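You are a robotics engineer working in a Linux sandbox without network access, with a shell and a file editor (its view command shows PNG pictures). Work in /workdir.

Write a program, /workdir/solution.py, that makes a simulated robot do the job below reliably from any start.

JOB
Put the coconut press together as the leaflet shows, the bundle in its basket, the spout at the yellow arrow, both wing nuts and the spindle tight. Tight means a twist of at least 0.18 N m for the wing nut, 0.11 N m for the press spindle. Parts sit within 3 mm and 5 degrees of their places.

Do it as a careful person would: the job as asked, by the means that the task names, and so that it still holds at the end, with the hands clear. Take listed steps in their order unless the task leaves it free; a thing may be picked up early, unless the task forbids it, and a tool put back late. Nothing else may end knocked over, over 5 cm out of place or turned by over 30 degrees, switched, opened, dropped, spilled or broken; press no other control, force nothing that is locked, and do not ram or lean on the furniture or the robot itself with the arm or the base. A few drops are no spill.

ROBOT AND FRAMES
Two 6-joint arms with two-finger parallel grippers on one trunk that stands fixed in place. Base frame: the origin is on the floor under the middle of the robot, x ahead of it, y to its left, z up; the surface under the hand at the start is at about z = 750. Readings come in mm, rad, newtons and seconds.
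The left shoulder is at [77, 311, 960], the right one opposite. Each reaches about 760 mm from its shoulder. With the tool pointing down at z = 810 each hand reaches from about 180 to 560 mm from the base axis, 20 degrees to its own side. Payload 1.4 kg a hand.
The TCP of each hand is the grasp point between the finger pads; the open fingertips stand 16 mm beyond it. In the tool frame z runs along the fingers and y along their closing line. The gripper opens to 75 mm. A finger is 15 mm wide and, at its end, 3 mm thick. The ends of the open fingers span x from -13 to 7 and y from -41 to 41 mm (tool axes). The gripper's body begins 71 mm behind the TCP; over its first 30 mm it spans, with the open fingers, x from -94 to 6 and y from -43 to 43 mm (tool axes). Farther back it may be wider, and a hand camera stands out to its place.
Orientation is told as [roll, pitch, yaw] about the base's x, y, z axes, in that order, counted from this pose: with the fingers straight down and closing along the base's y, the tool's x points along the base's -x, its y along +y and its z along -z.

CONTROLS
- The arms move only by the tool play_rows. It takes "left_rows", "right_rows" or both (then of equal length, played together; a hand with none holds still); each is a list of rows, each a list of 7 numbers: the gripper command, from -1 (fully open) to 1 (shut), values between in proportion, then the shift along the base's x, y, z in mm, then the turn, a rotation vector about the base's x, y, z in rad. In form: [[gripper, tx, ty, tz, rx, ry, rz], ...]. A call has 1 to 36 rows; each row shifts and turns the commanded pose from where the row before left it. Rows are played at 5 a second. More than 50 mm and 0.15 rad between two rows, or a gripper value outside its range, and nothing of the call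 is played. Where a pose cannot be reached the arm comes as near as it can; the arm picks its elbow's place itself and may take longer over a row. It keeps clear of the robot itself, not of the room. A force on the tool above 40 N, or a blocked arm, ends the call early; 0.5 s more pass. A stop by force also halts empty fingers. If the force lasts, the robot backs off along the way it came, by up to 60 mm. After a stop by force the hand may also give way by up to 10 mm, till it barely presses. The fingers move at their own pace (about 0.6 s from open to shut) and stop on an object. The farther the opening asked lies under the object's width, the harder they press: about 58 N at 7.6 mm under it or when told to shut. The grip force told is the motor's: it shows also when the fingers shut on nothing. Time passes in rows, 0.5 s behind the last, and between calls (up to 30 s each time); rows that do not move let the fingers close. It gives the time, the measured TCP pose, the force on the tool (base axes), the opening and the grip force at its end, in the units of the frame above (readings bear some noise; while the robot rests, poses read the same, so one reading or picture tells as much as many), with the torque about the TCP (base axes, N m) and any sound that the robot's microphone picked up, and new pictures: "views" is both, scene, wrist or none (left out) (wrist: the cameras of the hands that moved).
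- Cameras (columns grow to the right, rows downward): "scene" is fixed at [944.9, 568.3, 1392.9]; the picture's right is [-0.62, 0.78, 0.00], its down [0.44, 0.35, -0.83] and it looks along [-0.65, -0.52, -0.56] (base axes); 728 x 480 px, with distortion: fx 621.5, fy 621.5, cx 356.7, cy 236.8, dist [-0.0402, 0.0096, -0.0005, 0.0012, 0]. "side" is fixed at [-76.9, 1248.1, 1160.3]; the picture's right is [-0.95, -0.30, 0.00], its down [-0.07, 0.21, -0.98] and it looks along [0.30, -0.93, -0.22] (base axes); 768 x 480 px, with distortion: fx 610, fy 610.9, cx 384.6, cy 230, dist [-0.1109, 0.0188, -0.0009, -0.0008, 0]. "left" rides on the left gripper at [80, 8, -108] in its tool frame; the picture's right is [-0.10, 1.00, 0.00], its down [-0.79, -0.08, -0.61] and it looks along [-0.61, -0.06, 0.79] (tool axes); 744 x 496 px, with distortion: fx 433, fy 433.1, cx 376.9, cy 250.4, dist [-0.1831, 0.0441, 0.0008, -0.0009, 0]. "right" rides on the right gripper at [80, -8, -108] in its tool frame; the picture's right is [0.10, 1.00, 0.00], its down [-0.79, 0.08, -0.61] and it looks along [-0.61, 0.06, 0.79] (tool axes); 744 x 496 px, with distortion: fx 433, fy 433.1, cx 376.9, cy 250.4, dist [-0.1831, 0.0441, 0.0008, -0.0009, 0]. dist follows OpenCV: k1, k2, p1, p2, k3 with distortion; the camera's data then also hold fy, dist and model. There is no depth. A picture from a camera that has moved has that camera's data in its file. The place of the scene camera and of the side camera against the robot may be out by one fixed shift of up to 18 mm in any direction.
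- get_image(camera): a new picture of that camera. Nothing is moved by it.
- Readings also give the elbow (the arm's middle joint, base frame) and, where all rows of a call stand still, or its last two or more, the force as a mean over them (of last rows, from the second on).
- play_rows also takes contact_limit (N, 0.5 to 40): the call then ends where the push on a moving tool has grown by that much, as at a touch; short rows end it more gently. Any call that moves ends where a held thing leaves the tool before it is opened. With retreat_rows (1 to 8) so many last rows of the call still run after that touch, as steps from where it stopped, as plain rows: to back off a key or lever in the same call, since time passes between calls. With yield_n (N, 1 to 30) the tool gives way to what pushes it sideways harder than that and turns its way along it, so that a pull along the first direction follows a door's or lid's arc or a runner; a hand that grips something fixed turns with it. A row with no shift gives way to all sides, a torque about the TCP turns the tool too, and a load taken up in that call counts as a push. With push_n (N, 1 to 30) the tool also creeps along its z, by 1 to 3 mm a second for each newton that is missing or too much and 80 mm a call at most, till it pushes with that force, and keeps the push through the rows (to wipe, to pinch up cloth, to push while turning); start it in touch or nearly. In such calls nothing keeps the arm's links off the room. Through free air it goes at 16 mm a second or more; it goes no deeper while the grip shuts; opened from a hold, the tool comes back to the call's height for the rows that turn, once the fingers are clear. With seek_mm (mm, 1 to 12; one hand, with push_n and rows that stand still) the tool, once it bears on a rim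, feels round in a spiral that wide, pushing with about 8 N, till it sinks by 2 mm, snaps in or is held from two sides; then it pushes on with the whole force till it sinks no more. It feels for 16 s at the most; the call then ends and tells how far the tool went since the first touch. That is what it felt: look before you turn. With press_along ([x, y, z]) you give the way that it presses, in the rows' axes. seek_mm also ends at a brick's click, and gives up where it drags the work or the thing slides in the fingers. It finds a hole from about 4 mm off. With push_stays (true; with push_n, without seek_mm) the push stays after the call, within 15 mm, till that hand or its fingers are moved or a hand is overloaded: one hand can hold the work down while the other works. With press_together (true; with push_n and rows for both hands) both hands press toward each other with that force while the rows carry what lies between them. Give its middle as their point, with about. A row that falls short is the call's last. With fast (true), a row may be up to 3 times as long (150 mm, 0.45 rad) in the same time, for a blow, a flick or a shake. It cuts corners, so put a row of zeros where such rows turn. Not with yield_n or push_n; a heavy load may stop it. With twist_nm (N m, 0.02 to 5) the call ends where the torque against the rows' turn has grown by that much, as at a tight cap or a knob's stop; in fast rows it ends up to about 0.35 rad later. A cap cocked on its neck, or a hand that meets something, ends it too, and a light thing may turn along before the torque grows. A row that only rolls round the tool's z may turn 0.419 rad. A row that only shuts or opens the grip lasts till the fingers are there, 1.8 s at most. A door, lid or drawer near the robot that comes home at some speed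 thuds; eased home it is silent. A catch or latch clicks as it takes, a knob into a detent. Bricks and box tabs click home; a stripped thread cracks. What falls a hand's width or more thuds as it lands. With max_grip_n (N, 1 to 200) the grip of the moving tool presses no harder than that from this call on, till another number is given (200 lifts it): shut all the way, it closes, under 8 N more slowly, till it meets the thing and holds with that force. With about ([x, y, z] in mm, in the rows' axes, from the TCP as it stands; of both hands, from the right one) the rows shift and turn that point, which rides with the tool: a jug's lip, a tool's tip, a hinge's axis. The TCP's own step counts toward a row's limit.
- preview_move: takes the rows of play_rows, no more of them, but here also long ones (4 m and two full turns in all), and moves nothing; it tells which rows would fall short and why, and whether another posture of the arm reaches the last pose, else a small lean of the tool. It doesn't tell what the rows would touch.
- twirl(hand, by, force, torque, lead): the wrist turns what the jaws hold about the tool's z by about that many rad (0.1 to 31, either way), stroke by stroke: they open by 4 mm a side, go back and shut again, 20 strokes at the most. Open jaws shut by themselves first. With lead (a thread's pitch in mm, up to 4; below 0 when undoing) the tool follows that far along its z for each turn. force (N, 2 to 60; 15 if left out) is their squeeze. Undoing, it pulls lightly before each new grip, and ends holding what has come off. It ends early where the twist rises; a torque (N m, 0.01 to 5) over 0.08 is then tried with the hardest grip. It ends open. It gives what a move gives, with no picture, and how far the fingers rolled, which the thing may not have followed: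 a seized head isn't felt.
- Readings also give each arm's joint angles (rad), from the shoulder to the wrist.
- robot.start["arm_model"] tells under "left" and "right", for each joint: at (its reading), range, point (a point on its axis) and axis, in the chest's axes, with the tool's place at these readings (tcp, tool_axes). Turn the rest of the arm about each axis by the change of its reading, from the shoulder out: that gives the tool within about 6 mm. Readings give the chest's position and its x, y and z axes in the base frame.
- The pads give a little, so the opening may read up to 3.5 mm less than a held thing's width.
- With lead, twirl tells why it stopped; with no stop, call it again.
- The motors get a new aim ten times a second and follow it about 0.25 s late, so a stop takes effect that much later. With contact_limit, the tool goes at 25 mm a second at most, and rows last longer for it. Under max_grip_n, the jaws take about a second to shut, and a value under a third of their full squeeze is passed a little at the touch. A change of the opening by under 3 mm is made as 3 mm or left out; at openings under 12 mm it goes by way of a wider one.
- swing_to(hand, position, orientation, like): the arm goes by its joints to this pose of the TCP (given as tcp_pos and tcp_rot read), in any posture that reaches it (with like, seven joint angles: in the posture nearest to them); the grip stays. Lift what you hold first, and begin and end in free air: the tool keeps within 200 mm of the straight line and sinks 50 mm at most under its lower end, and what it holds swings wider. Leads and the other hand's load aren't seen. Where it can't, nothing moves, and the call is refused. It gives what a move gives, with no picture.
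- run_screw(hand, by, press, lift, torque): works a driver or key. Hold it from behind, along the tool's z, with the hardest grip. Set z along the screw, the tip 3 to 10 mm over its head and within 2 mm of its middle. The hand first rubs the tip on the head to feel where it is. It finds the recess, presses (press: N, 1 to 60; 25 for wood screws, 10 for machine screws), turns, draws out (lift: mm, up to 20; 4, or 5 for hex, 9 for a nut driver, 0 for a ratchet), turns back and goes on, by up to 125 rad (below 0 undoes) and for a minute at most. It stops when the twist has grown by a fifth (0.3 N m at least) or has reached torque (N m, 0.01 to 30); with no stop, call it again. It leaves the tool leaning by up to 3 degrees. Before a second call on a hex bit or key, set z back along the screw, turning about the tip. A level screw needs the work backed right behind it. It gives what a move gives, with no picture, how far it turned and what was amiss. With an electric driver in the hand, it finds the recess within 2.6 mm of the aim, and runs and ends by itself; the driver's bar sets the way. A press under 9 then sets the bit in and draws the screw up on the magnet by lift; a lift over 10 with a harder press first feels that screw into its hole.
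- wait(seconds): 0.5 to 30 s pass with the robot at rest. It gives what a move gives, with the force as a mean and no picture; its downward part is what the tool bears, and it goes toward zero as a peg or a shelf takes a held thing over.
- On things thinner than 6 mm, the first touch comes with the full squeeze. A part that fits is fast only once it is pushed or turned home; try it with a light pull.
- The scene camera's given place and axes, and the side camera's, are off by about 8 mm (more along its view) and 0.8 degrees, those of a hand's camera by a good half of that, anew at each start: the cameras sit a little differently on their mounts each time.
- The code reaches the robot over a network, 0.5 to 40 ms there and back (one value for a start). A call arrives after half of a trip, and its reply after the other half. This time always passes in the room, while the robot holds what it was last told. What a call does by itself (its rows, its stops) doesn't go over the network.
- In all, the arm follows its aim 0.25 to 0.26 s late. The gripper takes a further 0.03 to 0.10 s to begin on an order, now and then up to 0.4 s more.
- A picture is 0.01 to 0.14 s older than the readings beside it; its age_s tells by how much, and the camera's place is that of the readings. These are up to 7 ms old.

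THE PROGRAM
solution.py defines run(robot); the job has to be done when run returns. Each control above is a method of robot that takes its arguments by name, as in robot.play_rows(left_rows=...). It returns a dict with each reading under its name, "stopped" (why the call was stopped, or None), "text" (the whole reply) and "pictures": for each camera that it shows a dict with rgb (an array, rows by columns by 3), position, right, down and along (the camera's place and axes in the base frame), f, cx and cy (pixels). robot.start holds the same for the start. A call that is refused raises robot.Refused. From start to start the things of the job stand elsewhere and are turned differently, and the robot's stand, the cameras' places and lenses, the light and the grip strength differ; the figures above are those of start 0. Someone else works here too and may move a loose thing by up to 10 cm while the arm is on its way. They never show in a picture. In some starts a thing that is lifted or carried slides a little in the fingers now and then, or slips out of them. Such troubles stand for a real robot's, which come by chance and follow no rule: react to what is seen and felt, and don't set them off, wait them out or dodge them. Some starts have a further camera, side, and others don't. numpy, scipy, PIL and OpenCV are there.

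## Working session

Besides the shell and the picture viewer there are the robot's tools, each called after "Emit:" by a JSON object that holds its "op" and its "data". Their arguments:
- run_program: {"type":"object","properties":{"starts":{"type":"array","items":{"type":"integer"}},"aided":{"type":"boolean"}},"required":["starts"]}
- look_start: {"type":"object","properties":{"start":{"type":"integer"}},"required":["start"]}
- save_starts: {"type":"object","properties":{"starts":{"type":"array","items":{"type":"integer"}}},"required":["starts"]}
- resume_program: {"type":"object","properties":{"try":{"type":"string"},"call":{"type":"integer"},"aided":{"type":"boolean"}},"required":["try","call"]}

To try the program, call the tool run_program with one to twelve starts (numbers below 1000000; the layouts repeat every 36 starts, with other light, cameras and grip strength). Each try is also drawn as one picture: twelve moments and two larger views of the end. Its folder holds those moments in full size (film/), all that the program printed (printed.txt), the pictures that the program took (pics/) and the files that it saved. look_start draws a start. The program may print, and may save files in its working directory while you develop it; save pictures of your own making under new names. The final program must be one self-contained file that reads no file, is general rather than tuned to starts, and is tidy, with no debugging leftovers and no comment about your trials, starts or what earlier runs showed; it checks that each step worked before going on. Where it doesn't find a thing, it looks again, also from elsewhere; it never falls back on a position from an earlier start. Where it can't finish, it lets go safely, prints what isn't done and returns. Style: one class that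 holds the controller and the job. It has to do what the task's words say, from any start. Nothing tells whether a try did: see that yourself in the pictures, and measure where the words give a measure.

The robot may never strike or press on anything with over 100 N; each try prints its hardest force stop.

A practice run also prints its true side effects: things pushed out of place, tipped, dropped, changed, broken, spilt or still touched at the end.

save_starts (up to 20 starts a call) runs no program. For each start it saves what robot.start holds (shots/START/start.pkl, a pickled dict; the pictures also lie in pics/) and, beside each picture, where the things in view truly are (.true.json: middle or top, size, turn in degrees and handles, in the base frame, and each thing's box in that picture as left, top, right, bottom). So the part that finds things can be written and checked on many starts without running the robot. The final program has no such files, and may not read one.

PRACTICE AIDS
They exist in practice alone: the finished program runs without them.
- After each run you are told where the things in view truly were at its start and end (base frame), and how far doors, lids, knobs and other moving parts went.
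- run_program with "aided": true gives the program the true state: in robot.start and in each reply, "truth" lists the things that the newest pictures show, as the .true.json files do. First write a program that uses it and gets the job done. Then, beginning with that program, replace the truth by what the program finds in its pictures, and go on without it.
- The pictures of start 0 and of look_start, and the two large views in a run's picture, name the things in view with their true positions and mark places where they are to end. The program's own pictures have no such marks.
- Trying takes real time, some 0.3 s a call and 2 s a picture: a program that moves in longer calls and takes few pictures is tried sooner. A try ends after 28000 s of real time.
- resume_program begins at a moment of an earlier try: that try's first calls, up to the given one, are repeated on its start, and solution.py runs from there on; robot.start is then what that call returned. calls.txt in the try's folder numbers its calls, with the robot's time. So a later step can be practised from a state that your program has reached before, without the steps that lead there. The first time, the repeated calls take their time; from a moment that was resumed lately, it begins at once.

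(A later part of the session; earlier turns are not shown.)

Emit:
{"op": "run_program", "data": {"starts": [0,2,3,4,5,6,7,8,16,26,32,1], "aided": true}}

```text
start 0: the program ran to its end; ended at 2252 s after 1558 calls; force stops 0; side effects: none; picture: runs/028_start0/film.png
truly, at the start (base frame, mm): press base middle [390.0, 26.0, 830.0], turned 18.0 degrees; spouted drip pan middle [469.0, 241.0, 770.0], turned -70.0 degrees; punched press basket middle [294.0, 282.0, 795.0], turned 101.0 degrees; grated coconut bundle middle [225.0, 395.0, 784.0], turned -132.0 degrees; pressing plate middle [405.0, 471.0, 783.0], turned 98.0 degrees; spacer tube middle [461.0, -179.0, 815.0], turned -83.0 degrees; spacer tube middle [469.0, -239.0, 815.0], turned -83.0 degrees; cross beam middle [527.0, -202.0, 770.0], turned -79.0 degrees; wing nut middle [269.0, -248.0, 770.0], turned -149.0 degrees; wing nut middle [280.0, -373.0, 770.0], turned 165.0 degrees; press spindle middle [454.0, -357.0, 769.0], turned 51.0 degrees; coconut press parts board middle [384.0, 326.0, 754.0], turned -86.0 degrees; coconut press parts board middle [383.0, -275.0, 769.0], turned -83.0 degrees
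truly, at the end (base frame, mm): press base middle [390.0, 26.0, 830.0], turned 18.0 degrees; spouted drip pan middle [393.0, 12.0, 777.0], turned 14.0 degrees; punched press basket middle [390.0, 24.0, 806.0], turned -122.0 degrees; grated coconut bundle middle [391.0, 28.0, 800.0], turned 111.0 degrees; pressing plate middle [389.0, 25.0, 851.0], turned 45.0 degrees; spacer tube middle [309.0, 0.0, 822.0], turned -64.0 degrees; spacer tube middle [470.0, 52.0, 822.0], turned -94.0 degrees; cross beam middle [389.0, 25.0, 891.0], turned -162.0 degrees; wing nut middle [309.0, -1.0, 909.0], turned -180.0 degrees; wing nut middle [471.0, 53.0, 909.0], turned -91.0 degrees; press spindle middle [389.0, 25.0, 919.0], turned 108.0 degrees; coconut press parts board middle [384.0, 326.0, 754.0], turned -86.0 degrees; coconut press parts board middle [383.0, -275.0, 769.0], turned -83.0 degrees
Not done: pan.

start 2: the program ran to its end; ended at 1424 s after 841 calls; force stops 0; side effects: none; picture: runs/028_start2/film.png
truly, at the start (base frame, mm): press base middle [359.0, 69.0, 830.0], turned -83.0 degrees; spouted drip pan middle [485.0, 296.0, 770.0], turned 103.0 degrees; punched press basket middle [304.0, 307.0, 795.0], turned -1.0 degrees; grated coconut bundle middle [248.0, 463.0, 784.0], turned -13.0 degrees; pressing plate middle [421.0, 532.0, 783.0], turned -96.0 degrees; spacer tube middle [498.0, -120.0, 815.0], turned -89.0 degrees; spacer tube middle [499.0, -180.0, 815.0], turned -89.0 degrees; cross beam middle [394.0, -206.0, 770.0], turned -89.0 degrees; wing nut middle [292.0, -166.0, 770.0], turned -170.0 degrees; wing nut middle [319.0, -275.0, 770.0], turned -154.0 degrees; press spindle middle [519.0, -250.0, 769.0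], turned 80.0 degrees; coconut press parts board middle [397.0, 392.0, 754.0], turned -93.0 degrees; coconut press parts board middle [409.0, -206.0, 769.0], turned -89.0 degrees
truly, at the end (base frame, mm): press base middle [359.0, 69.0, 830.0], turned -83.0 degrees; spouted drip pan middle [347.0, 69.0, 777.0], turned -83.0 degrees; punched press basket middle [359.0, 71.0, 806.0], turned -7.0 degrees; grated coconut bundle middle [360.0, 70.0, 800.0], turned 53.0 degrees; pressing plate middle [359.0, 70.0, 851.0], turned -12.0 degrees; spacer tube middle [370.0, -14.0, 822.0], turned -51.0 degrees; spacer tube middle [350.0, 154.0, 822.0], turned -94.0 degrees; cross beam middle [360.0, 70.0, 891.0], turned -83.0 degrees; wing nut middle [369.0, -15.0, 909.0], turned -51.0 degrees; wing nut middle [349.0, 154.0, 909.0], turned -70.0 degrees; press spindle middle [360.0, 70.0, 919.0], turned 96.0 degrees; coconut press parts board middle [397.0, 392.0, 754.0], turned -93.0 degrees; coconut press parts board middle [409.0, -206.0, 769.0], turned -89.0 degrees
The press is together and tight.

start 3: the program ran to its end; ended at 1432 s after 847 calls; force stops 0; side effects: none; picture: runs/028_start3/film.png
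truly, at the start (base frame, mm): press base middle [468.0, -100.0, 830.0], turned -36.0 degrees; spouted drip pan middle [497.0, 121.0, 770.0], turned 84.0 degrees; punched press basket middle [331.0, 163.0, 795.0], turned 96.0 degrees; grated coconut bundle middle [320.0, 303.0, 784.0], turned 12.0 degrees; pressing plate middle [466.0, 317.0, 783.0], turned 85.0 degrees; spacer tube middle [506.0, -302.0, 815.0], turned -93.0 degrees; spacer tube middle [504.0, -362.0, 815.0], turned -93.0 degrees; cross beam middle [397.0, -382.0, 770.0], turned -93.0 degrees; wing nut middle [283.0, -274.0, 770.0], turned 71.0 degrees; wing nut middle [328.0, -476.0, 770.0], turned 71.0 degrees; press spindle middle [432.0, -524.0, 766.0], turned 119.0 degrees; coconut press parts board middle [412.0, -383.0, 769.0], turned -93.0 degrees; coconut press parts board middle [427.0, 192.0, 754.0], turned -92.0 degrees; narrow steel tray middle [460.0, 733.0, 761.0], turned -90.0 degrees; coconut press leaflet middle [736.0, -109.0, 883.0], turned -88.0 degrees
truly, at the end (base frame, mm): press base middle [468.0, -100.0, 830.0], turned -36.0 degrees; spouted drip pan middle [461.0, -111.0, 777.0], turned -37.0 degrees; punched press basket middle [468.0, -101.0, 806.0], turned -38.0 degrees; grated coconut bundle middle [467.0, -100.0, 800.0], turned -94.0 degrees; pressing plate middle [469.0, -100.0, 851.0], turned 15.0 degrees; spacer tube middle [538.0, -150.0, 822.0], turned -39.0 degrees; spacer tube middle [400.0, -50.0, 822.0], turned -126.0 degrees; cross beam middle [469.0, -101.0, 891.0], turned -36.0 degrees; wing nut middle [400.0, -50.0, 909.0], turned 60.0 degrees; wing nut middle [537.0, -150.0, 909.0], turned 149.0 degrees; press spindle middle [469.0, -101.0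, 919.0], turned 144.0 degrees; coconut press parts board middle [412.0, -383.0, 769.0], turned -93.0 degrees; coconut press parts board middle [427.0, 192.0, 754.0], turned -92.0 degrees
The press is together and tight.

start 4: the program ran to its end; ended at 1535 s after 913 calls; force stops 0; side effects: none; picture: runs/028_start4/film.png
truly, at the start (base frame, mm): press base middle [419.0, -40.0, 830.0], turned -174.0 degrees; spouted drip pan middle [458.0, 176.0, 770.0], turned 67.0 degrees; punched press basket middle [259.0, 179.0, 795.0], turned 122.0 degrees; grated coconut bundle middle [221.0, 305.0, 784.0], turned 164.0 degrees; pressing plate middle [384.0, 346.0, 783.0], turned -91.0 degrees; spacer tube middle [501.0, -280.0, 815.0], turned -96.0 degrees; spacer tube middle [495.0, -340.0, 815.0], turned -96.0 degrees; cross beam middle [388.0, -353.0, 770.0], turned -96.0 degrees; wing nut middle [275.0, -265.0, 770.0], turned -9.0 degrees; wing nut middle [273.0, -337.0, 770.0], turned -27.0 degrees; press spindle middle [510.0, -440.0, 768.0], turned -6.0 degrees; coconut press parts board middle [402.0, -355.0, 769.0], turned -96.0 degrees; coconut press parts board middle [369.0, 264.0, 754.0], turned -91.0 degrees
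truly, at the end (base frame, mm): press base middle [419.0, -40.0, 830.0], turned -174.0 degrees; spouted drip pan middle [417.0, -28.0, 777.0], turned -174.0 degrees; punched press basket middle [419.0, -40.0, 806.0], turned 149.0 degrees; grated coconut bundle middle [419.0, -40.0, 800.0], turned -65.0 degrees; pressing plate middle [419.0, -39.0, 851.0], turned -8.0 degrees; spacer tube middle [335.0, -48.0, 822.0], turned -174.0 degrees; spacer tube middle [504.0, -31.0, 822.0], turned -147.0 degrees; cross beam middle [420.0, -39.0, 891.0], turned -174.0 degrees; wing nut middle [504.0, -32.0, 909.0], turned -111.0 degrees; wing nut middle [335.0, -48.0, 909.0], turned -104.0 degrees; press spindle middle [420.0, -39.0, 919.0], turned 66.0 degrees; coconut press parts board middle [402.0, -355.0, 769.0], turned -96.0 degrees; coconut press parts board middle [369.0, 264.0, 754.0], turned -91.0 degrees
The press is together and tight.

start 5: the program ran to its end; ended at 1436 s after 843 calls; force stops 0; side effects: none; picture: runs/028_start5/film.png
truly, at the start (base frame, mm): press base middle [478.0, 78.0, 830.0], turned 177.0 degrees; spouted drip pan middle [539.0, 349.0, 770.0], turned -158.0 degrees; punched press basket middle [343.0, 319.0, 795.0], turned 38.0 degrees; grated coconut bundle middle [325.0, 490.0, 784.0], turned 78.0 degrees; pressing plate middle [517.0, 503.0, 783.0], turned 95.0 degrees; spacer tube middle [571.0, -106.0, 815.0], turned -91.0 degrees; spacer tube middle [570.0, -166.0, 815.0], turned -91.0 degrees; cross beam middle [381.0, -318.0, 770.0], turned -168.0 degrees; wing nut middle [300.0, -119.0, 760.0], turned 76.0 degrees; wing nut middle [343.0, -224.0, 770.0], turned 173.0 degrees; press spindle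 middle [514.0, -299.0, 769.0], turned 131.0 degrees; coconut press parts board middle [472.0, 386.0, 754.0], turned -88.0 degrees; coconut press parts board middle [479.0, -189.0, 769.0], turned -91.0 degrees
truly, at the end (base frame, mm): press base middle [479.0, 78.0, 830.0], turned 177.0 degrees; spouted drip pan middle [480.0, 91.0, 777.0], turned 176.0 degrees; punched press basket middle [479.0, 78.0, 806.0], turned 8.0 degrees; grated coconut bundle middle [478.0, 78.0, 800.0], turned 57.0 degrees; pressing plate middle [478.0, 79.0, 851.0], turned 95.0 degrees; spacer tube middle [564.0, 73.0, 822.0], turned -114.0 degrees; spacer tube middle [394.0, 84.0, 822.0], turned 4.0 degrees; cross beam middle [478.0, 79.0, 891.0], turned 177.0 degrees; wing nut middle [563.0, 73.0, 909.0], turned -156.0 degrees; wing nut middle [394.0, 83.0, 909.0], turned -114.0 degrees; press spindle middle [478.0, 79.0, 919.0], turned 117.0 degrees; coconut press parts board middle [472.0, 386.0, 754.0], turned -88.0 degrees; coconut press parts board middle [479.0, -189.0, 769.0], turned -91.0 degrees
The press is together and tight.

start 6: the program ran to its end; ended at 1527 s after 868 calls; force stops 0; side effects: none; picture: runs/028_start6/film.png
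truly, at the start (base frame, mm): press base middle [437.0, -115.0, 830.0], turned -57.0 degrees; spouted drip pan middle [519.0, 136.0, 770.0], turned -160.0 degrees; punched press basket middle [318.0, 114.0, 795.0], turned 10.0 degrees; grated coconut bundle middle [307.0, 282.0, 784.0], turned 174.0 degrees; pressing plate middle [529.0, 294.0, 783.0], turned 83.0 degrees; spacer tube middle [518.0, -338.0, 815.0], turned -90.0 degrees; spacer tube middle [519.0, -398.0, 815.0], turned -90.0 degrees; cross beam middle [448.0, -436.0, 770.0], turned 109.0 degrees; wing nut middle [263.0, -370.0, 762.0], turned -97.0 degrees; wing nut middle [354.0, -462.0, 770.0], turned 7.0 degrees; press spindle middle [578.0, -531.0, 767.0], turned 126.0 degrees; coconut press parts board middle [453.0, 174.0, 754.0], turned -90.0 degrees; coconut press parts board middle [429.0, -423.0, 769.0], turned -90.0 degrees
truly, at the end (base frame, mm): press base middle [437.0, -115.0, 830.0], turned -57.0 degrees; spouted drip pan middle [426.0, -121.0, 777.0], turned -56.0 degrees; punched press basket middle [437.0, -114.0, 806.0], turned -20.0 degrees; grated coconut bundle middle [436.0, -115.0, 800.0], turned -157.0 degrees; pressing plate middle [439.0, -115.0, 851.0], turned 140.0 degrees; spacer tube middle [484.0, -186.0, 822.0], turned -136.0 degrees; spacer tube middle [392.0, -43.0, 822.0], turned 7.0 degrees; cross beam middle [438.0, -115.0, 891.0], turned -57.0 degrees; wing nut middle [391.0, -43.0, 909.0], turned -49.0 degrees; wing nut middle [483.0, -186.0, 909.0], turned 41.0 degrees; press spindle middle [438.0, -115.0, 919.0], turned 32.0 degrees; coconut press parts board middle [429.0, -423.0, 769.0], turned -90.0 degrees; coconut press parts board middle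 [454.0, 174.0, 754.0], turned -90.0 degrees
The press is together and tight.

start 7: the program ran to its end; ended at 1459 s after 888 calls; force stops 0; side effects: none; picture: runs/028_start7/film.png
truly, at the start (base frame, mm): press base middle [498.0, 36.0, 830.0], turned -50.0 degrees; spouted drip pan middle [507.0, 263.0, 770.0], turned -78.0 degrees; punched press basket middle [284.0, 190.0, 792.0], turned -98.0 degrees; grated coconut bundle middle [291.0, 393.0, 784.0], turned 130.0 degrees; pressing plate middle [452.0, 474.0, 783.0], turned 11.0 degrees; spacer tube middle [502.0, -193.0, 815.0], turned -89.0 degrees; spacer tube middle [503.0, -253.0, 815.0], turned -89.0 degrees; cross beam middle [399.0, -280.0, 770.0], turned -89.0 degrees; wing nut middle [339.0, -317.0, 770.0], turned -149.0 degrees; wing nut middle [298.0, -388.0, 770.0], turned 67.0 degrees; press spindle middle [582.0, -382.0, 766.0], turned -117.0 degrees; coconut press parts board middle [414.0, -280.0, 769.0], turned -89.0 degrees; coconut press parts board middle [422.0, 331.0, 754.0], turned -90.0 degrees
truly, at the end (base frame, mm): press base middle [497.0, 35.0, 830.0], turned -50.0 degrees; spouted drip pan middle [489.0, 28.0, 777.0], turned -50.0 degrees; punched press basket middle [498.0, 36.0, 806.0], turned 0.0 degrees; grated coconut bundle middle [500.0, 34.0, 800.0], turned -30.0 degrees; pressing plate middle [499.0, 36.0, 851.0], turned -78.0 degrees; spacer tube middle [552.0, -30.0, 822.0], turned -149.0 degrees; spacer tube middle [443.0, 101.0, 822.0], turned -58.0 degrees; cross beam middle [497.0, 35.0, 891.0], turned -50.0 degrees; wing nut middle [551.0, -31.0, 909.0], turned -105.0 degrees; wing nut middle [443.0, 100.0,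 909.0], turned 139.0 degrees; press spindle middle [497.0, 35.0, 919.0], turned -163.0 degrees; coconut press parts board middle [422.0, 331.0, 754.0], turned -90.0 degrees; coconut press parts board middle [414.0, -280.0, 769.0], turned -89.0 degrees
The press is together and tight.

start 8: the program ran to its end; ended at 156 s after 68 calls; force stops 0; side effects: none; picture: runs/028_start8/film.png
truly, at the start (base frame, mm): press base middle [513.0, 92.0, 830.0], turned 40.0 degrees; spouted drip pan middle [621.0, 351.0, 770.0], turned 116.0 degrees; punched press basket middle [385.0, 314.0, 795.0], turned -78.0 degrees; grated coconut bundle middle [395.0, 478.0, 784.0], turned -51.0 degrees; pressing plate middle [509.0, 516.0, 783.0], turned -165.0 degrees; spacer tube middle [631.0, -125.0, 815.0], turned -86.0 degrees; spacer tube middle [635.0, -185.0, 815.0], turned -86.0 degrees; cross beam middle [513.0, -317.0, 770.0], turned -94.0 degrees; wing nut middle [478.0, -163.0, 770.0], turned 61.0 degrees; wing nut middle [364.0, -210.0, 762.0], turned 117.0 degrees; press spindle middle [596.0, -355.0, 765.0], turned -92.0 degrees; coconut press parts board middle [521.0, 410.0, 754.0], turned -86.0 degrees; coconut press parts board middle [547.0, -216.0, 769.0], turned -86.0 degrees
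truly, at the end (base frame, mm): press base middle [513.0, 92.0, 830.0], turned 40.0 degrees; spouted drip pan middle [520.0, 83.0, 777.0], turned 39.0 degrees; punched press basket middle [385.0, 314.0, 795.0], turned -78.0 degrees; grated coconut bundle middle [394.0, 478.0, 784.0], turned -51.0 degrees; pressing plate middle [509.0, 516.0, 783.0], turned -165.0 degrees; spacer tube middle [631.0, -125.0, 815.0], turned -86.0 degrees; spacer tube middle [635.0, -185.0, 815.0], turned -86.0 degrees; cross beam middle [513.0, -317.0, 770.0], turned -94.0 degrees; wing nut middle [478.0, -163.0, 770.0], turned 61.0 degrees; wing nut middle [364.0, -210.0, 762.0], turned 117.0 degrees; press spindle middle [596.0, -355.0, 765.0], turned -92.0 degrees; coconut press parts board middle [521.0, 410.0, 754.0], turned -86.0 degrees; coconut press parts board middle [547.0, -216.0, 769.0], turned -86.0 degrees
Stopped because no hand can take the basket.
Not done: basket, bundle, plate, first tube, second tube, beam, first nut, second nut, spindle.

start 16: the program ran to its end; ended at 354 s after 157 calls; force stops 0; side effects: none; picture: runs/028_start16/film.png
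truly, at the start (base frame, mm): press base middle [402.0, -311.0, 830.0], turned 141.0 degrees; spouted drip pan middle [629.0, -136.0, 770.0], turned 155.0 degrees; punched press basket middle [455.0, -59.0, 795.0], turned -117.0 degrees; grated coconut bundle middle [576.0, 146.0, 781.0], turned 6.0 degrees; pressing plate middle [726.0, 28.0, 782.0], turned -38.0 degrees; spacer tube middle [312.0, -469.0, 815.0], turned -133.0 degrees; spacer tube middle [271.0, -512.0, 815.0], turned -133.0 degrees; cross beam middle [120.0, -608.0, 767.0], turned -42.0 degrees; wing nut middle [202.0, -505.0, 770.0], turned -84.0 degrees; press spindle middle [202.0, -578.0, 799.0], turned -43.0 degrees; coconut press parts board middle [188.0, -468.0, 769.0], turned -133.0 degrees; coconut press leaflet middle [562.0, -548.0, 883.0], turned -141.0 degrees
truly, at the end (base frame, mm): press base middle [402.0, -311.0, 830.0], turned 141.0 degrees; spouted drip pan middle [629.0, -136.0, 770.0], turned 155.0 degrees; punched press basket middle [455.0, -59.0, 795.0], turned -117.0 degrees; grated coconut bundle middle [576.0, 146.0, 781.0], turned 6.0 degrees; pressing plate middle [726.0, 28.0, 782.0], turned -38.0 degrees; spacer tube middle [312.0, -469.0, 815.0], turned -133.0 degrees; spacer tube middle [271.0, -512.0, 815.0], turned -133.0 degrees; cross beam middle [120.0, -608.0, 767.0], turned -42.0 degrees; wing nut middle [202.0, -505.0, 770.0], turned -84.0 degrees; press spindle middle [202.0, -578.0, 799.0], turned -43.0 degrees; coconut press parts board middle [188.0, -468.0, 769.0], turned -133.0 degrees; coconut press leaflet middle [562.0, -548.0, 883.0], turned -141.0 degrees
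Stopped because the plate cannot be made out.
Not done: pan, basket, bundle, plate, first tube, second tube, beam, first nut, second nut, spindle.

start 26: the program ran to its end; ended at 801 s after 481 calls; force stops 0; side effects: none; picture: runs/028_start26/film.png
truly, at the start (base frame, mm): press base middle [358.0, 44.0, 830.0], turned -173.0 degrees; spouted drip pan middle [438.0, 300.0, 770.0], turned 54.0 degrees; punched press basket middle [241.0, 298.0, 795.0], turned 175.0 degrees; grated coconut bundle middle [233.0, 447.0, 784.0], turned 174.0 degrees; pressing plate middle [426.0, 461.0, 783.0], turned 9.0 degrees; spacer tube middle [471.0, -169.0, 815.0], turned -86.0 degrees; spacer tube middle [475.0, -229.0, 815.0], turned -86.0 degrees; cross beam middle [329.0, -223.0, 770.0], turned -108.0 degrees; wing nut middle [201.0, -245.0, 759.0], turned 102.0 degrees; wing nut middle [292.0, -393.0, 770.0], turned 59.0 degrees; press spindle middle [508.0, -384.0, 767.0], turned -123.0 degrees; coconut press parts board middle [375.0, 337.0, 754.0], turned -90.0 degrees; coconut press parts board middle [387.0, -260.0, 769.0], turned -86.0 degrees; coconut press leaflet middle [676.0, -29.0, 883.0], turned -91.0 degrees
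truly, at the end (base frame, mm): press base middle [358.0, 44.0, 830.0], turned -173.0 degrees; spouted drip pan middle [357.0, 57.0, 777.0], turned -173.0 degrees; punched press basket middle [359.0, 44.0, 806.0], turned -139.0 degrees; grated coconut bundle middle [359.0, 44.0, 800.0], turned 131.0 degrees; pressing plate middle [359.0, 45.0, 851.0], turned 177.0 degrees; spacer tube middle [274.0, 34.0, 822.0], turned 19.0 degrees; spacer tube middle [443.0, 55.0, 822.0], turned -73.0 degrees; cross beam middle [359.0, 43.0, 891.0], turned -173.0 degrees; wing nut middle [201.0, -245.0, 759.0], turned 102.0 degrees; wing nut middle [274.0, 33.0, 909.0], turned 47.0 degrees; press spindle middle [508.0, -384.0, 767.0], turned -123.0 degrees; coconut press parts board middle [375.0, 337.0, 754.0], turned -90.0 degrees; coconut press parts board middle [387.0, -260.0, 769.0], turned -86.0 degrees
Stopped because no hand can take the second nut.
Not done: second nut, spindle.

start 32: the program ran to its end; ended at 1157 s after 851 calls; force stops 0; side effects: press beam is still touched; picture: runs/028_start32/film.png
truly, at the start (base frame, mm): press base middle [568.0, -4.0, 830.0], turned -1.0 degrees; spouted drip pan middle [568.0, 260.0, 770.0], turned -55.0 degrees; punched press basket middle [360.0, 193.0, 794.0], turned 133.0 degrees; grated coconut bundle middle [337.0, 453.0, 784.0], turned 69.0 degrees; pressing plate middle [490.0, 419.0, 783.0], turned -90.0 degrees; spacer tube middle [565.0, -177.0, 815.0], turned -90.0 degrees; spacer tube middle [565.0, -237.0, 815.0], turned -90.0 degrees; cross beam middle [636.0, -307.0, 769.0], turned -81.0 degrees; wing nut middle [292.0, -127.0, 760.0], turned -84.0 degrees; wing nut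 middle [407.0, -311.0, 770.0], turned 0.0 degrees; press spindle middle [535.0, -346.0, 769.0], turned -166.0 degrees; coconut press parts board middle [475.0, 337.0, 754.0], turned -90.0 degrees; coconut press parts board middle [475.0, -262.0, 769.0], turned -90.0 degrees
truly, at the end (base frame, mm): press base middle [489.0, -7.0, 830.0], turned -8.0 degrees; spouted drip pan middle [487.0, -21.0, 777.0], turned -8.0 degrees; punched press basket middle [489.0, -10.0, 807.0], turned -114.0 degrees; grated coconut bundle middle [490.0, -10.0, 800.0], turned 85.0 degrees; pressing plate middle [489.0, -9.0, 851.0], turned -38.0 degrees; spacer tube middle [574.0, -20.0, 822.0], turned -23.0 degrees; spacer tube middle [406.0, 6.0, 822.0], turned -74.0 degrees; cross beam middle [345.0, 74.0, 801.0], turned -20.0 degrees; wing nut middle [292.0, -127.0, 760.0], turned -84.0 degrees; wing nut middle [407.0, -311.0, 770.0], turned 0.0 degrees; press spindle middle [535.0, -346.0, 769.0], turned -166.0 degrees; coconut press parts board middle [475.0, 337.0, 754.0], turned -90.0 degrees; coconut press parts board middle [475.0, -262.0, 769.0], turned -90.0 degrees
Stopped because the beam could not be picked up.
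Not done: beam, first nut, second nut, spindle.

start 1: the program ran to its end; ended at 1194 s after 665 calls; force stops 0; side effects: none; picture: runs/028_start1/film.png
truly, at the start (base frame, mm): press base middle [356.0, -33.0, 830.0], turned -84.0 degrees; spouted drip pan middle [407.0, 287.0, 770.0], turned -151.0 degrees; punched press basket middle [273.0, 178.0, 795.0], turned -81.0 degrees; grated coconut bundle middle [243.0, 351.0, 784.0], turned -161.0 degrees; pressing plate middle [339.0, 399.0, 783.0], turned -81.0 degrees; spacer tube middle [417.0, -246.0, 815.0], turned -92.0 degrees; spacer tube middle [415.0, -306.0, 815.0], turned -92.0 degrees; cross beam middle [230.0, -457.0, 770.0], turned -172.0 degrees; wing nut middle [293.0, -266.0, 770.0], turned 88.0 degrees; wing nut middle [183.0, -366.0, 770.0], turned 52.0 degrees; press spindle middle [484.0, -303.0, 766.0], turned -68.0 degrees; coconut press parts board middle [324.0, -328.0, 769.0], turned -92.0 degrees; coconut press parts board middle [336.0, 315.0, 754.0], turned -81.0 degrees; coconut press leaflet middle [650.0, 17.0, 883.0], turned -92.0 degrees
truly, at the end (base frame, mm): press base middle [356.0, -33.0, 830.0], turned -84.0 degrees; spouted drip pan middle [343.0, -35.0, 777.0], turned -85.0 degrees; punched press basket middle [356.0, -33.0, 806.0], turned -173.0 degrees; grated coconut bundle middle [356.0, -33.0, 800.0], turned -84.0 degrees; pressing plate middle [356.0, -33.0, 851.0], turned -81.0 degrees; spacer tube middle [364.0, -117.0, 822.0], turned -152.0 degrees; spacer tube middle [348.0, 52.0, 822.0], turned -151.0 degrees; cross beam middle [355.0, -32.0, 891.0], turned -85.0 degrees; wing nut middle [347.0, 52.0, 909.0],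 turned -14.0 degrees; wing nut middle [364.0, -118.0, 909.0], turned 133.0 degrees; press spindle middle [355.0, -32.0, 919.0], turned 65.0 degrees; coconut press parts board middle [324.0, -328.0, 769.0], turned -92.0 degrees; coconut press parts board middle [336.0, 315.0, 754.0], turned -81.0 degrees
The press is together and tight.
```

```bash
cd /workdir/tools; echo ---8; ./lg 028_start8 40 | head -40; tail -12 ../runs/028_start8/log.txt | cut -c1-170; echo ---0; grep -n "=====\|TRUTH" ../runs/028_start0/log.txt | cut -c1-150
```

```text
---8
  42  110.8 take left pan => (True, 'F[-0.7 -0.1  0.6] M[0.1  0.02 0.  ] o3.7', '[-1.8 2.0 2.2 -0.4 -0.3 -0.3]') cpu0.4
  44  112.8 check_load left => lean 1.6 o3.7 cpu0.1
  45  119.8 travel l [481. 153. 815.]  err [-3.6 1.8 -1.6 0.8 0.6 -0.1] cpu0.9
  46  119.8 check_load left => lean 1.5 o3.7 cpu0.1
  47  125.3 travel r [505. -12. 842.]  err [-0.9 -1.0 0.2 0.0 -0.1 -0.0] cpu0.1
  56  135.7 hover left => [-0.1 0.3 26.0 -0] y-0.1 l0.1 cpu2.7
  57  137.7 lower left => 16.0 F[-2.5  0.7  3.5] M[0.19 0.1  0.05] o3.7 rel[-0.0 0.5 14.4 ] y-0.1 l0.3 cpu0.0
  64  143.6 set_in left pan => ('released', '[0.0 0.1 14.5] y0.7 l0.3') cpu5.1
  64  143.6 TRUTH [513.0, 92.0, 830.0] 40.0 pan[ 0 -11 27] y-1 t0
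  64  143.6 ===== basket
  65  147.1 travel l [ 302.  417. 1045.]  err [0.4 -0.2 -0.5 0.3 -0.2 -0.1] cpu0.1
  66  150.5 travel r [ 417. -303.  902.]  err [-0.5 0.1 -0.5 0.1 -0.1 -0.1] cpu0.1
  67  150.5 TRUTH [513.0, 92.0, 830.0] 40.0 pan[ 0 -11 27] y-1 t0
  68  155.6 travel r [ 297. -418. 1048.]  err [0.1 -0.5 0.7 -0.4 0.1 0.1] cpu0.1
  68  155.6 cpu 65.324051313
  65  147.1 travel l [ 302.  417. 1045.]  err [0.4 -0.2 -0.5 0.3 -0.2 -0.1] cpu0.1
  66  150.5 travel r [ 417. -303.  902.]  err [-0.5 0.1 -0.5 0.1 -0.1 -0.1] cpu0.1
  67  150.5  see r base True m0.55 w75 t0.00 [1.4 -3.3 -1.7 -0.0 0.4 -0.3] -> [511.8  95.4 750. ] y40.0 l0.1
  67  150.5  see r first board True m0.93 w168 t0.00 [0.4 -0.1 -0.4 0.1 0.2 0.1] -> [ 546.5 -215.9  750. ] y-175.9 l0.0
  67  150.5  see r first tube True m0.99 w47 t0.00 [-2.3 2.0 0.8 0.1 0.2 0.1] -> [ 636.4 -183.4  754.5] y-133.2 l0.2
  67  150.5  see r second tube True m0.99 w47 t0.00 [-1.0 0.7 0.3 0.1 0.1 -0.1] -> [ 631.7 -123.4  755.5] y-24.3 l0.1
  67  150.5  see r beam True m0.88 w187 t0.74 [1.7 -1.4 0.4 0.2 -0.1 0.2] -> [ 512.7 -317.2  759.1] y-93.8 l0.2
  67  150.5  see r second nut True m0.78 w45 t0.49 [-0.5 1.5 -0.4 0.6 0.1 0.8] -> [ 362.9 -209.7  749.7] y-62.8 l3.3
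  67  150.5  see r basket True m0.43 w155 t0.00 [10.0 -0.3 0.3 -1.4 12.4 -0.1] -> [ 401.8 -295.1  798.1] y93.7 l96.5
  67  150.5 TRUTH [513.0, 92.0, 830.0] 40.0 pan[ 0 -11 27] y-1 t0
  68  155.6 travel r [ 297. -418. 1048.]  err [0.1 -0.5 0.7 -0.4 0.1 0.1] cpu0.1
  68  155.6 cpu 65.324051313
---0
109:  32   89.3 ===== pan
160:  68  141.5 TRUTH [390.0, 26.0, 830.0] 18.0 pan[ 0 -13 27] y-3 t0
161:  68  141.5 ===== basket
852: 452  633.1 TRUTH [390.0, 26.0, 830.0] 18.0 basket[ 1 2 56] y-145 t0 pan[ -1 -11 27] y-6 t0
853: 452  633.1 ===== bundle
1821: 837 1062.6 TRUTH [390.0, 26.0, 830.0] 18.0 bundle[ 2 2 50] y93 t0 basket[-2 -2 56] y-140 t0 pan[ -1 -14 27] y-4 t0
1822: 837 1062.6 ===== plate
1890: 872 1118.0 TRUTH [390.0, 26.0, 830.0] 18.0 bundle[ 2 2 50] y93 t0 basket[-1 -2 56] y-140 t0 pan[ -1 -14 27] y-4 t0 plate[ -1 -1 101] y27 t0
1891: 872 1118.0 ===== first tube
1976: 914 1180.0 TRUTH [390.0, 26.0, 830.0] 18.0 bundle[ 2 2 50] y93 t0 basket[-1 -2 56] y-140 t0 tube[85 1 72] y-112 t0 pan[ -1 -14 27] y-4 t0 plate[
1977: 914 1180.0 ===== second tube
2069: 948 1229.0 TRUTH [390.0, 26.0, 830.0] 18.0 bundle[ 2 2 50] y93 t0 basket[-1 -2 56] y-140 t0 tube[-85 0 72] y-82 t0 tube[85 0 72] y-112 t0 pan[ -
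2070: 948 1229.0 ===== beam
2157: 983 1279.9 TRUTH [390.0, 26.0, 830.0] 18.0 bundle[ 2 2 50] y93 t0 beam[ -1 -1 141] y-180 t0 basket[-1 -2 56] y-140 t0 tube[-85 0 72] y-82 t0 tub
2158: 983 1279.9 ===== first nut
2406:1190 1631.9 TRUTH [390.0, 26.0, 830.0] 18.0 bundle[ 2 2 50] y93 t0 beam[ -1 -1 141] y-180 t0 basket[-1 -2 56] y-140 t0 nut[ 85 1 159] y-109 t0 tu
2407:1190 1631.9 ===== second nut
2676:1373 1942.1 TRUTH [390.0, 26.0, 830.0] 18.0 bundle[ 2 2 50] y93 t0 beam[ -1 -1 141] y-180 t0 basket[-2 -2 56] y-140 t0 nut[-85 -1 159] y162 t0 nu
2677:1373 1942.1 ===== spindle
2928:1554 2233.9 TRUTH [390.0, 26.0, 830.0] 18.0 bundle[ 2 2 50] y93 t0 beam[ -1 -1 141] y-180 t0 basket[-1 -2 56] y-140 t0 nut[-85 -1 159] y162 t0 nu
```

```bash
cd /workdir/tools; grep "basket\|NEW\|spindle" ../runs/028_start8/log.txt | cut -c1-150 | head -32; ./si 028_start0 'basket|bundle|pan' | cut -c1-200 | head -40; ./lg 028_start0 68 140 | head -40
```

```text
  28   82.5   NEW l base True m0.79 w344 t0.59 [0.4 0.4 -2.8 1.8 -2.2 0.5] -> [502.7  87.2 750. ] y37.8 l0.0
  28   82.5   NEW r first board True m0.88 w308 t0.00 [1.4 1.8 -2.8 -0.3 0.0 0.2] -> [ 546.3 -216.1  750. ] y-176.1 l0.0
  28   82.5   NEW l second board True m0.75 w382 t0.00 [-0.1 -0.2 -1.2 0.4 0.3 0.5] -> [522.5 412.  750. ] y3.8 l0.0
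  28   82.5   NEW l pan True m0.51 w75 t0.50 [0.8 7.0 -9.6 13.8 4.9 1.4] -> [390.7 360.6 749.7] y-9.5 l16.2
  28   82.5   NEW l pan True m0.69 w150 t0.25 [7.6 2.6 -16.8 11.0 3.6 -2.0] -> [428.5 305.8 743.8] y-126.3 l12.2
  28   82.5   NEW l pan True m0.46 w204 t0.20 [0.6 4.9 -21.7 -3.6 -8.7 2.6] -> [386.  330.2 738.5] y-125.2 l9.9
  28   82.5   NEW r basket True m0.64 w128 t0.00 [4.0 -0.5 -0.6 0.2 -5.5 1.3] -> [ 391.6 -290.6  805.3] y94.0 l84.6
  28   82.5  see r basket False m0.18 w147 t0.00 [-1.8 -1.7 -7.9 -0.1 -0.3 0.1] -> [ 391.6 -290.6  805.3] y94.0 l84.6
  28   82.5  see r basket True m0.84 w70 t0.00 [-4.8 -6.3 4.9 -3.6 -1.1 1.1] -> [ 386.6 -296.8  811. ] y95.5 l83.4
  28   82.5  see r basket True m0.63 w136 t0.00 [4.6 1.6 -10.2 -5.5 -0.2 -2.1] -> [ 392.2 -296.1  796.6] y94.0 l83.5
  28   82.5  see r basket True m0.40 w68 t0.00 [1.7 1.9 2.5 0.4 1.0 0.3] -> [ 391.4 -295.4  798.1] y94.0 l84.2
  28   82.5   NEW l bundle True m0.74 w86 t0.77 [4.3 4.3 0.3 4.9 -4.6 0.0] -> [401.3 488.  755.9] y-90.6 l6.6
  28   82.5   NEW l plate True m0.78 w111 t0.00 [-2.3 -0.3 2.6 0.4 0.0 -0.0] -> [511.6 520.6 758.2] y85.0 l0.4
  28   82.5   NEW r first tube True m0.85 w62 t0.00 [3.0 1.9 -4.4 -0.9 3.1 0.0] -> [ 637.8 -185.5  751.7] y-138.4 l1.9
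  28   82.5   NEW r second tube True m0.90 w53 t0.00 [3.5 1.2 0.1 -0.3 1.8 0.0] -> [ 634.4 -126.1  753.8] y-22.7 l0.2
  28   82.5   NEW r beam True m0.80 w204 t0.76 [1.3 -0.4 4.2 -0.3 0.6 0.6] -> [ 512.  -318.   759.2] y-94.3 l0.9
  28   82.5   NEW r spindle True m0.55 w68 t0.64 [5.2 5.1 9.2 1.1 -2.9 3.3] -> [ 634.3 -371.   764.6] y-101.8 l85.8
  28   82.5  see r spindle True m0.51 w101 t0.55 [4.8 2.4 -6.9 1.3 0.6 3.6] -> [ 640.3 -369.3  755.6] y-98.3 l84.8
  28   82.5  see r spindle True m0.49 w77 t0.71 [0.9 -2.0 -3.6 -0.6 0.3 -0.2] -> [ 641.3 -370.4  753.1] y-98.5 l84.6
  28   82.5  see r spindle True m0.57 w24 t0.39 [1.1 1.8 -2.9 -0.0 -0.4 0.8] -> [ 642.3 -369.9  751.7] y-98.1 l85.1
  28   82.5   NEW r first nut True m0.87 w42 t0.63 [1.1 0.8 -0.9 -1.4 1.0 -1.2] -> [ 478.9 -163.8  755.5] y-119.2 l1.8
  28   82.5   NEW r second nut True m0.74 w47 t0.40 [-0.5 1.5 -8.2 3.5 2.4 1.4] -> [ 362.9 -209.9  751.7] y-63.1 l4.9
  32   92.8   NEW l pan True m0.74 w280 t0.44 [1.2 0.9 0.0 -0.1 -1.3 0.1] -> [612.3 350.6 756.1] y116.0 l1.3
  64  143.6 ===== basket
  67  150.5  see r basket True m0.43 w155 t0.00 [10.0 -0.3 0.3 -1.4 12.4 -0.1] -> [ 401.8 -295.1  798.1] y93.7 l96.5
0 ok    H(-0.6 0.3) -0.1,0.0,15.8/1N => 0.2 0.1 15.5 l0.3
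0 HELD  H(0.4 0.2) 0.1,-0.2,28.4/-1N 1.3,-0.7,22.6/5N 1.4,-0.7,22.1/9N 1.7,-1.5,22.4/13N 1.9,-2.0,21.6/18N 2.1,-2.3,21.6/21N 2.4,-2.9,21.9/23N 
0 HELD  H(-0.1 -0.5) -1.2,0.9,28.1/-1N -0.6,0.0,20.8/4N -0.6,-0.2,20.5/8N -0.6,-0.3,20.4/12N -0.5,-0.6,20.1/13N -0.9,-1.3,20.0/16N 
0 HELD  H(-0.1 0.6) -0.7,0.3,28.0/-1N -1.6,0.8,22.1/5N -1.4,0.4,21.9/11N -1.3,0.2,21.9/13N -1.2,-0.1,21.7/16N -1.4,-0.7,21.3/20N -1.5,-1.2,21.2/23N 
0 HELD  H(-0.5 -0.4) -1.5,0.1,28.2/0N -0.9,-1.4,22.8/8N -0.8,-1.7,22.6/11N -0.8,-2.1,22.4/15N -0.6,-2.4,22.3/17N -0.3,-2.9,22.0/21N 0.7,-2.9,21.8/25N 
0 HELD  H(-0.2 -0.2) -0.6,0.9,26.8/-0N -0.3,0.1,22.6/6N -0.4,-0.1,22.3/9N -0.1,-0.4,22.1/14N 0.1,-0.9,21.9/16N 0.4,-1.2,21.6/20N 0.7,-1.5,21.4/24N 
0 HELD  H(-0.3 0.7) -1.2,1.0,26.7/0N -1.7,0.8,22.2/4N -1.7,0.6,21.7/10N -1.3,0.9,21.2/14N -0.7,0.6,21.1/17N -0.0,0.3,20.8/20N 1.3,0.9,20.4/22N 
0 HELD  H(0.0 0.1) -1.2,1.1,26.0/-1N -2.2,1.4,21.5/5N -2.1,1.3,21.0/8N -1.8,1.1,20.8/12N -0.9,1.2,20.4/15N 0.5,1.3,20.1/18N 1.4,1.2,20.0/19N 
0 HELD  H(-0.3 0.3) -1.8,1.6,26.1/-0N -1.7,1.7,23.4/6N J-0.6,2.4,23.7/1N -0.4,1.9,23.3/10N J-0.0,0.9,23.6/4N 0.2,0.9,23.1/8N J-0.1,2.3,23.5/3N -0.2,2.1,23.1/7N J-0.7,1.9,23.8/2N -0.4,2.0,23.2/6N J-1.2
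0 HELD  H(-0.0 -0.7) 0.2,1.2,26.9/-1N -1.1,1.0,22.7/6N -0.9,0.9,21.8/10N -0.5,1.0,21.4/16N -0.4,0.7,21.5/17N 0.4,-0.0,21.6/22N 0.7,-0.3,20.9/22N 
0 HELD  H(-0.4 0.6) -1.9,2.9,26.1/0N -1.3,2.0,22.9/6N J1.6,3.2,23.4/1N 1.1,2.7,22.9/5N J-0.4,2.4,23.4/3N -0.3,2.4,22.6/9N 0.0,2.3,22.4/10N 0.2,1.9,22.1/14N 0.7,1.8,21.8/20N 
0 HELD  H(0.1 0.6) -0.2,-0.7,28.9/3N 0.1,-1.0,28.1/12N J1.8,0.5,28.7/4N 1.6,-0.2,28.2/10N J2.0,0.5,29.3/1N 2.4,-0.1,28.4/10N J2.4,0.6,28.6/4N 2.4,0.4,27.8/12N J1.4,0.9,28.9/3N 2.5,1.1,27.7/12N J2.3,1.
0 HELD  H(0.1 0.6) -1.5,2.2,26.6/-1N -1.6,2.2,22.9/8N J-0.6,3.1,23.5/2N -0.2,2.5,22.6/10N 0.4,2.6,22.2/14N 0.8,2.3,22.0/16N 2.0,2.0,21.4/18N 2.4,1.6,21.3/22N 
0 ok    H(-1.4 3.0) -1.5,2.3,25.7/-1N -0.7,0.8,19.3/4N => 0.1 2.1 18.4 l0.5
0 HELD  H(-1.2 0.1) H(-0.2 0.5) -1.0,-0.1,33.1/19N 
0 HELD  H(-0.7 -0.1) H(0.1 0.7) 0.1,0.3,32.6/12N 
0 HELD  H(-0.7 0.2) H(-0.4 1.6) -0.8,1.4,32.2/14N 
0 HELD  H(-0.1 -0.2) H(0.1 0.4) -0.1,0.6,33.9/8N 
0 HELD  H(-1.0 0.4) H(1.9 2.8) 1.7,2.4,32.2/14N 
0 HELD  H(-0.3 -0.2) H(0.7 0.2) 0.3,-0.0,32.5/16N 
0 HELD  H(-1.2 -0.1) H(1.2 2.4) 0.9,2.1,31.7/16N 
0 HELD  H(-0.8 0.0) H(1.6 2.5) 1.1,2.1,31.8/15N 
0 HELD  H(-0.9 -0.1) H(-0.0 -0.4) 0.2,-0.6,33.6/15N 
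0 HELD  H(-0.3 -0.1) H(1.4 0.8) 1.0,0.2,32.1/17N 
0 HELD  H(0.0 -0.5) H(-0.5 0.3) -0.8,0.3,32.5/14N 
0 HELD  H(-0.2 0.5) H(0.2 -0.7) 0.6,-0.3,32.3/10N 
0 HELD  H(-1.0 1.8) H(0.3 0.9) 0.5,0.7,30.8/9N 
0 ok    H(-0.8 -0.7) H(-0.6 -0.2) 1.1,-0.9,28.3/6N 1.5,-1.0,27.5/8N 1.3,-1.0,26.8/12N => 1.5 0.7 28.8 l1.3
  68  141.5 set_in left pan => ('released', '[0.2 0.1 15.5 ] y-2.8 l0.3') cpu5.0
  68  141.5 TRUTH [390.0, 26.0, 830.0] 18.0 pan[ 0 -13 27] y-3 t0
  68  141.5 ===== basket
  69  145.6 travel l [310. 282. 921.]  err [-1.4 -0.7 0.6 -0.2 0.2 -0.1] cpu0.2
  70  145.6 plan_grip basket => left m0.97 tcp[46. 14. 69.] z[-0.03 -0.19 -0.98] x[ 0.15  0.97 -0.19] stopNone cpu1.4
  71  151.9 travel l [340. 285. 870.]  err [-1.4 0.1 0.2 -0.0 0.4 -0.1] cpu0.1
  75  155.6 take left basket => (True, 'F[ 0.6 -0.3  2.5] M[-0.07 -0.06 -0.01] o4.2', '[-0.7 0.4 -0.2 0.3 -0.0 -0.1]') cpu0.4
  77  157.5 check_load left => lean 1.3 o4.2 cpu0.1
  78  164.1 travel l [359.  64. 878.]  err [-0.7 1.9 3.0 0.4 0.0 -0.2] cpu0.1
  79  164.1 check_load left => lean 0.3 o4.2 cpu0.1
  80  168.7 travel r [ 359. -138.  857.]  err [-1.5 -0.4 -1.6 -0.2 -0.1 -0.1] cpu0.1
  88  175.1 hover left => [0.4 0.2 43.3 -] y89.3 l0.3 cpu0.7
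  89  177.4 lower left => 16.0 F[ 0.7  0.  -0.7] M[ 0.06  0.03 -0.02] o4.2 rel[0.1 -0.2 28.4 -] y89.1 l0.3 cpu0.0
  90  178.9 lower left => 13.7 F[ 2.2 -1.2  5.2] M[ 0.    0.18 -0.03] o4.2 rel[1.3 -0.7 22.6 -] y89.2 l0.6 cpu0.0
  91  180.3 lower left => 7.9 F[ 1.  -0.2  8.9] M[0.03 0.25 0.01] o4.2 rel[1.4 -0.7 22.1 -] y89.2 l0.6 cpu0.0
  92  181.6 lower left => 7.4 F[ 0.   0.1 12.9] M[0.12 0.26 0.  ] o4.2 rel[1.7 -1.5 22.4 -] y89.1 l0.8 cpu0.0
  93  182.9 lower left => 7.7 F[-0.1  1.  17.8] M[0.19 0.29 0.07] o4.2 rel[1.9 -2.0 21.6 -] y89.0 l1.1 cpu0.0
  94  184.2 lower left => 6.9 F[-0.8  0.2 20.9] M[0.28 0.29 0.04] o4.2 rel[2.1 -2.3 21.6 -] y89.1 l1.4 cpu0.0
  95  185.5 lower left => 6.9 F[-0.7  1.9 22.9] M[0.31 0.33 0.04] o4.2 rel[2.4 -2.9 21.9 -] y89.0 l1.8 cpu0.0
  98  188.3 set_in left basket => ('HELD', '[2.5 11.2 49.7 ] y89.6 l0.5') cpu1.2
 106  195.2 hover left => [-0.1 -0.5 44.0 -] y89.9 l0.1 cpu0.9
 107  197.2 lower left => 16.0 F[-0.8  0.1 -1. ] M[0.09 0.07 0.01] o4.2 rel[-1.2 0.9 28.1 ] y90.0 l0.3 cpu0.0
 108  198.7 lower left => 13.4 F[1.6 0.1 4. ] M[ 0.02  0.16 -0.01] o4.2 rel[-0.6 0.0 20.8 ] y90.0 l0.2 cpu0.0
 109  200.0 lower left => 6.1 F[ 2.2 -1.   8.2] M[0.12 0.2  0.01] o4.2 rel[-0.6 -0.2 20.5] y90.0 l0.2 cpu0.0
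 110  201.3 lower left => 5.8 F[ 0.8 -0.3 11.9] M[0.1  0.29 0.01] o4.2 rel[-0.6 -0.3 20.4 ] y89.8 l0.4 cpu0.0
 111  202.6 lower left => 5.7 F[ 0.9 -0.3 13.4] M[0.17 0.24 0.01] o4.2 rel[-0.5 -0.6 20.1 ] y89.7 l0.6 cpu0.0
 112  204.1 lower left => 5.4 F[-1.6  2.3 16. ] M[ 0.19  0.24 -0.01] o4.2 rel[-0.9 -1.3 20.0 ] y89.6 l0.8 cpu0.0
 115  206.6 set_in left basket => ('HELD', '[1.4 11.9 50.0 ] y89.8 l0.8') cpu1.3
 123  213.5 hover left => [-0.1 0.6 42.4 ] y90.1 l0.4 cpu0.9
 124  215.4 lower left => 16.0 F[-1.1  0.6 -0.9] M[ 0.08  0.07 -0.03] o4.2 rel[-0.7 0.3 28.0] y90.2 l0.5 cpu0.0
 125  217.0 lower left => 13.3 F[ 0.7 -1.   5.1] M[0.22 0.02 0.  ] o4.2 rel[-1.6 0.8 22.1] y90.2 l0.5 cpu0.0
 126  218.3 lower left => 7.4 F[-0.6 -0.9 11. ] M[0.19 0.13 0.01] o4.2 rel[-1.4 0.4 21.9 ] y90.2 l0.5 cpu0.0
 127  219.6 lower left => 7.2 F[-1.5  0.8 12.7] M[0.18 0.22 0.06] o4.2 rel[-1.3 0.2 21.9 ] y89.9 l0.7 cpu0.0
 128  220.9 lower left => 7.2 F[-0.9  0.2 15.5] M[0.24 0.29 0.03] o4.2 rel[-1.2 -0.1 21.7 ] y89.8 l0.7 cpu0.0
 129  222.2 lower left => 7.0 F[-0.6  0.3 19.6] M[0.31 0.27 0.06] o4.2 rel[-1.4 -0.7 21.3 ] y89.6 l1.0 cpu0.0
 130  223.5 lower left => 6.6 F[-1.7  2.7 23.2] M[0.28 0.24 0.01] o4.2 rel[-1.5 -1.2 21.2 ] y89.4 l1.3 cpu0.0
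 133  226.2 set_in left basket => ('HELD', '[1.0 12.6 50.6 ] y90.0 l0.8') cpu1.4
```

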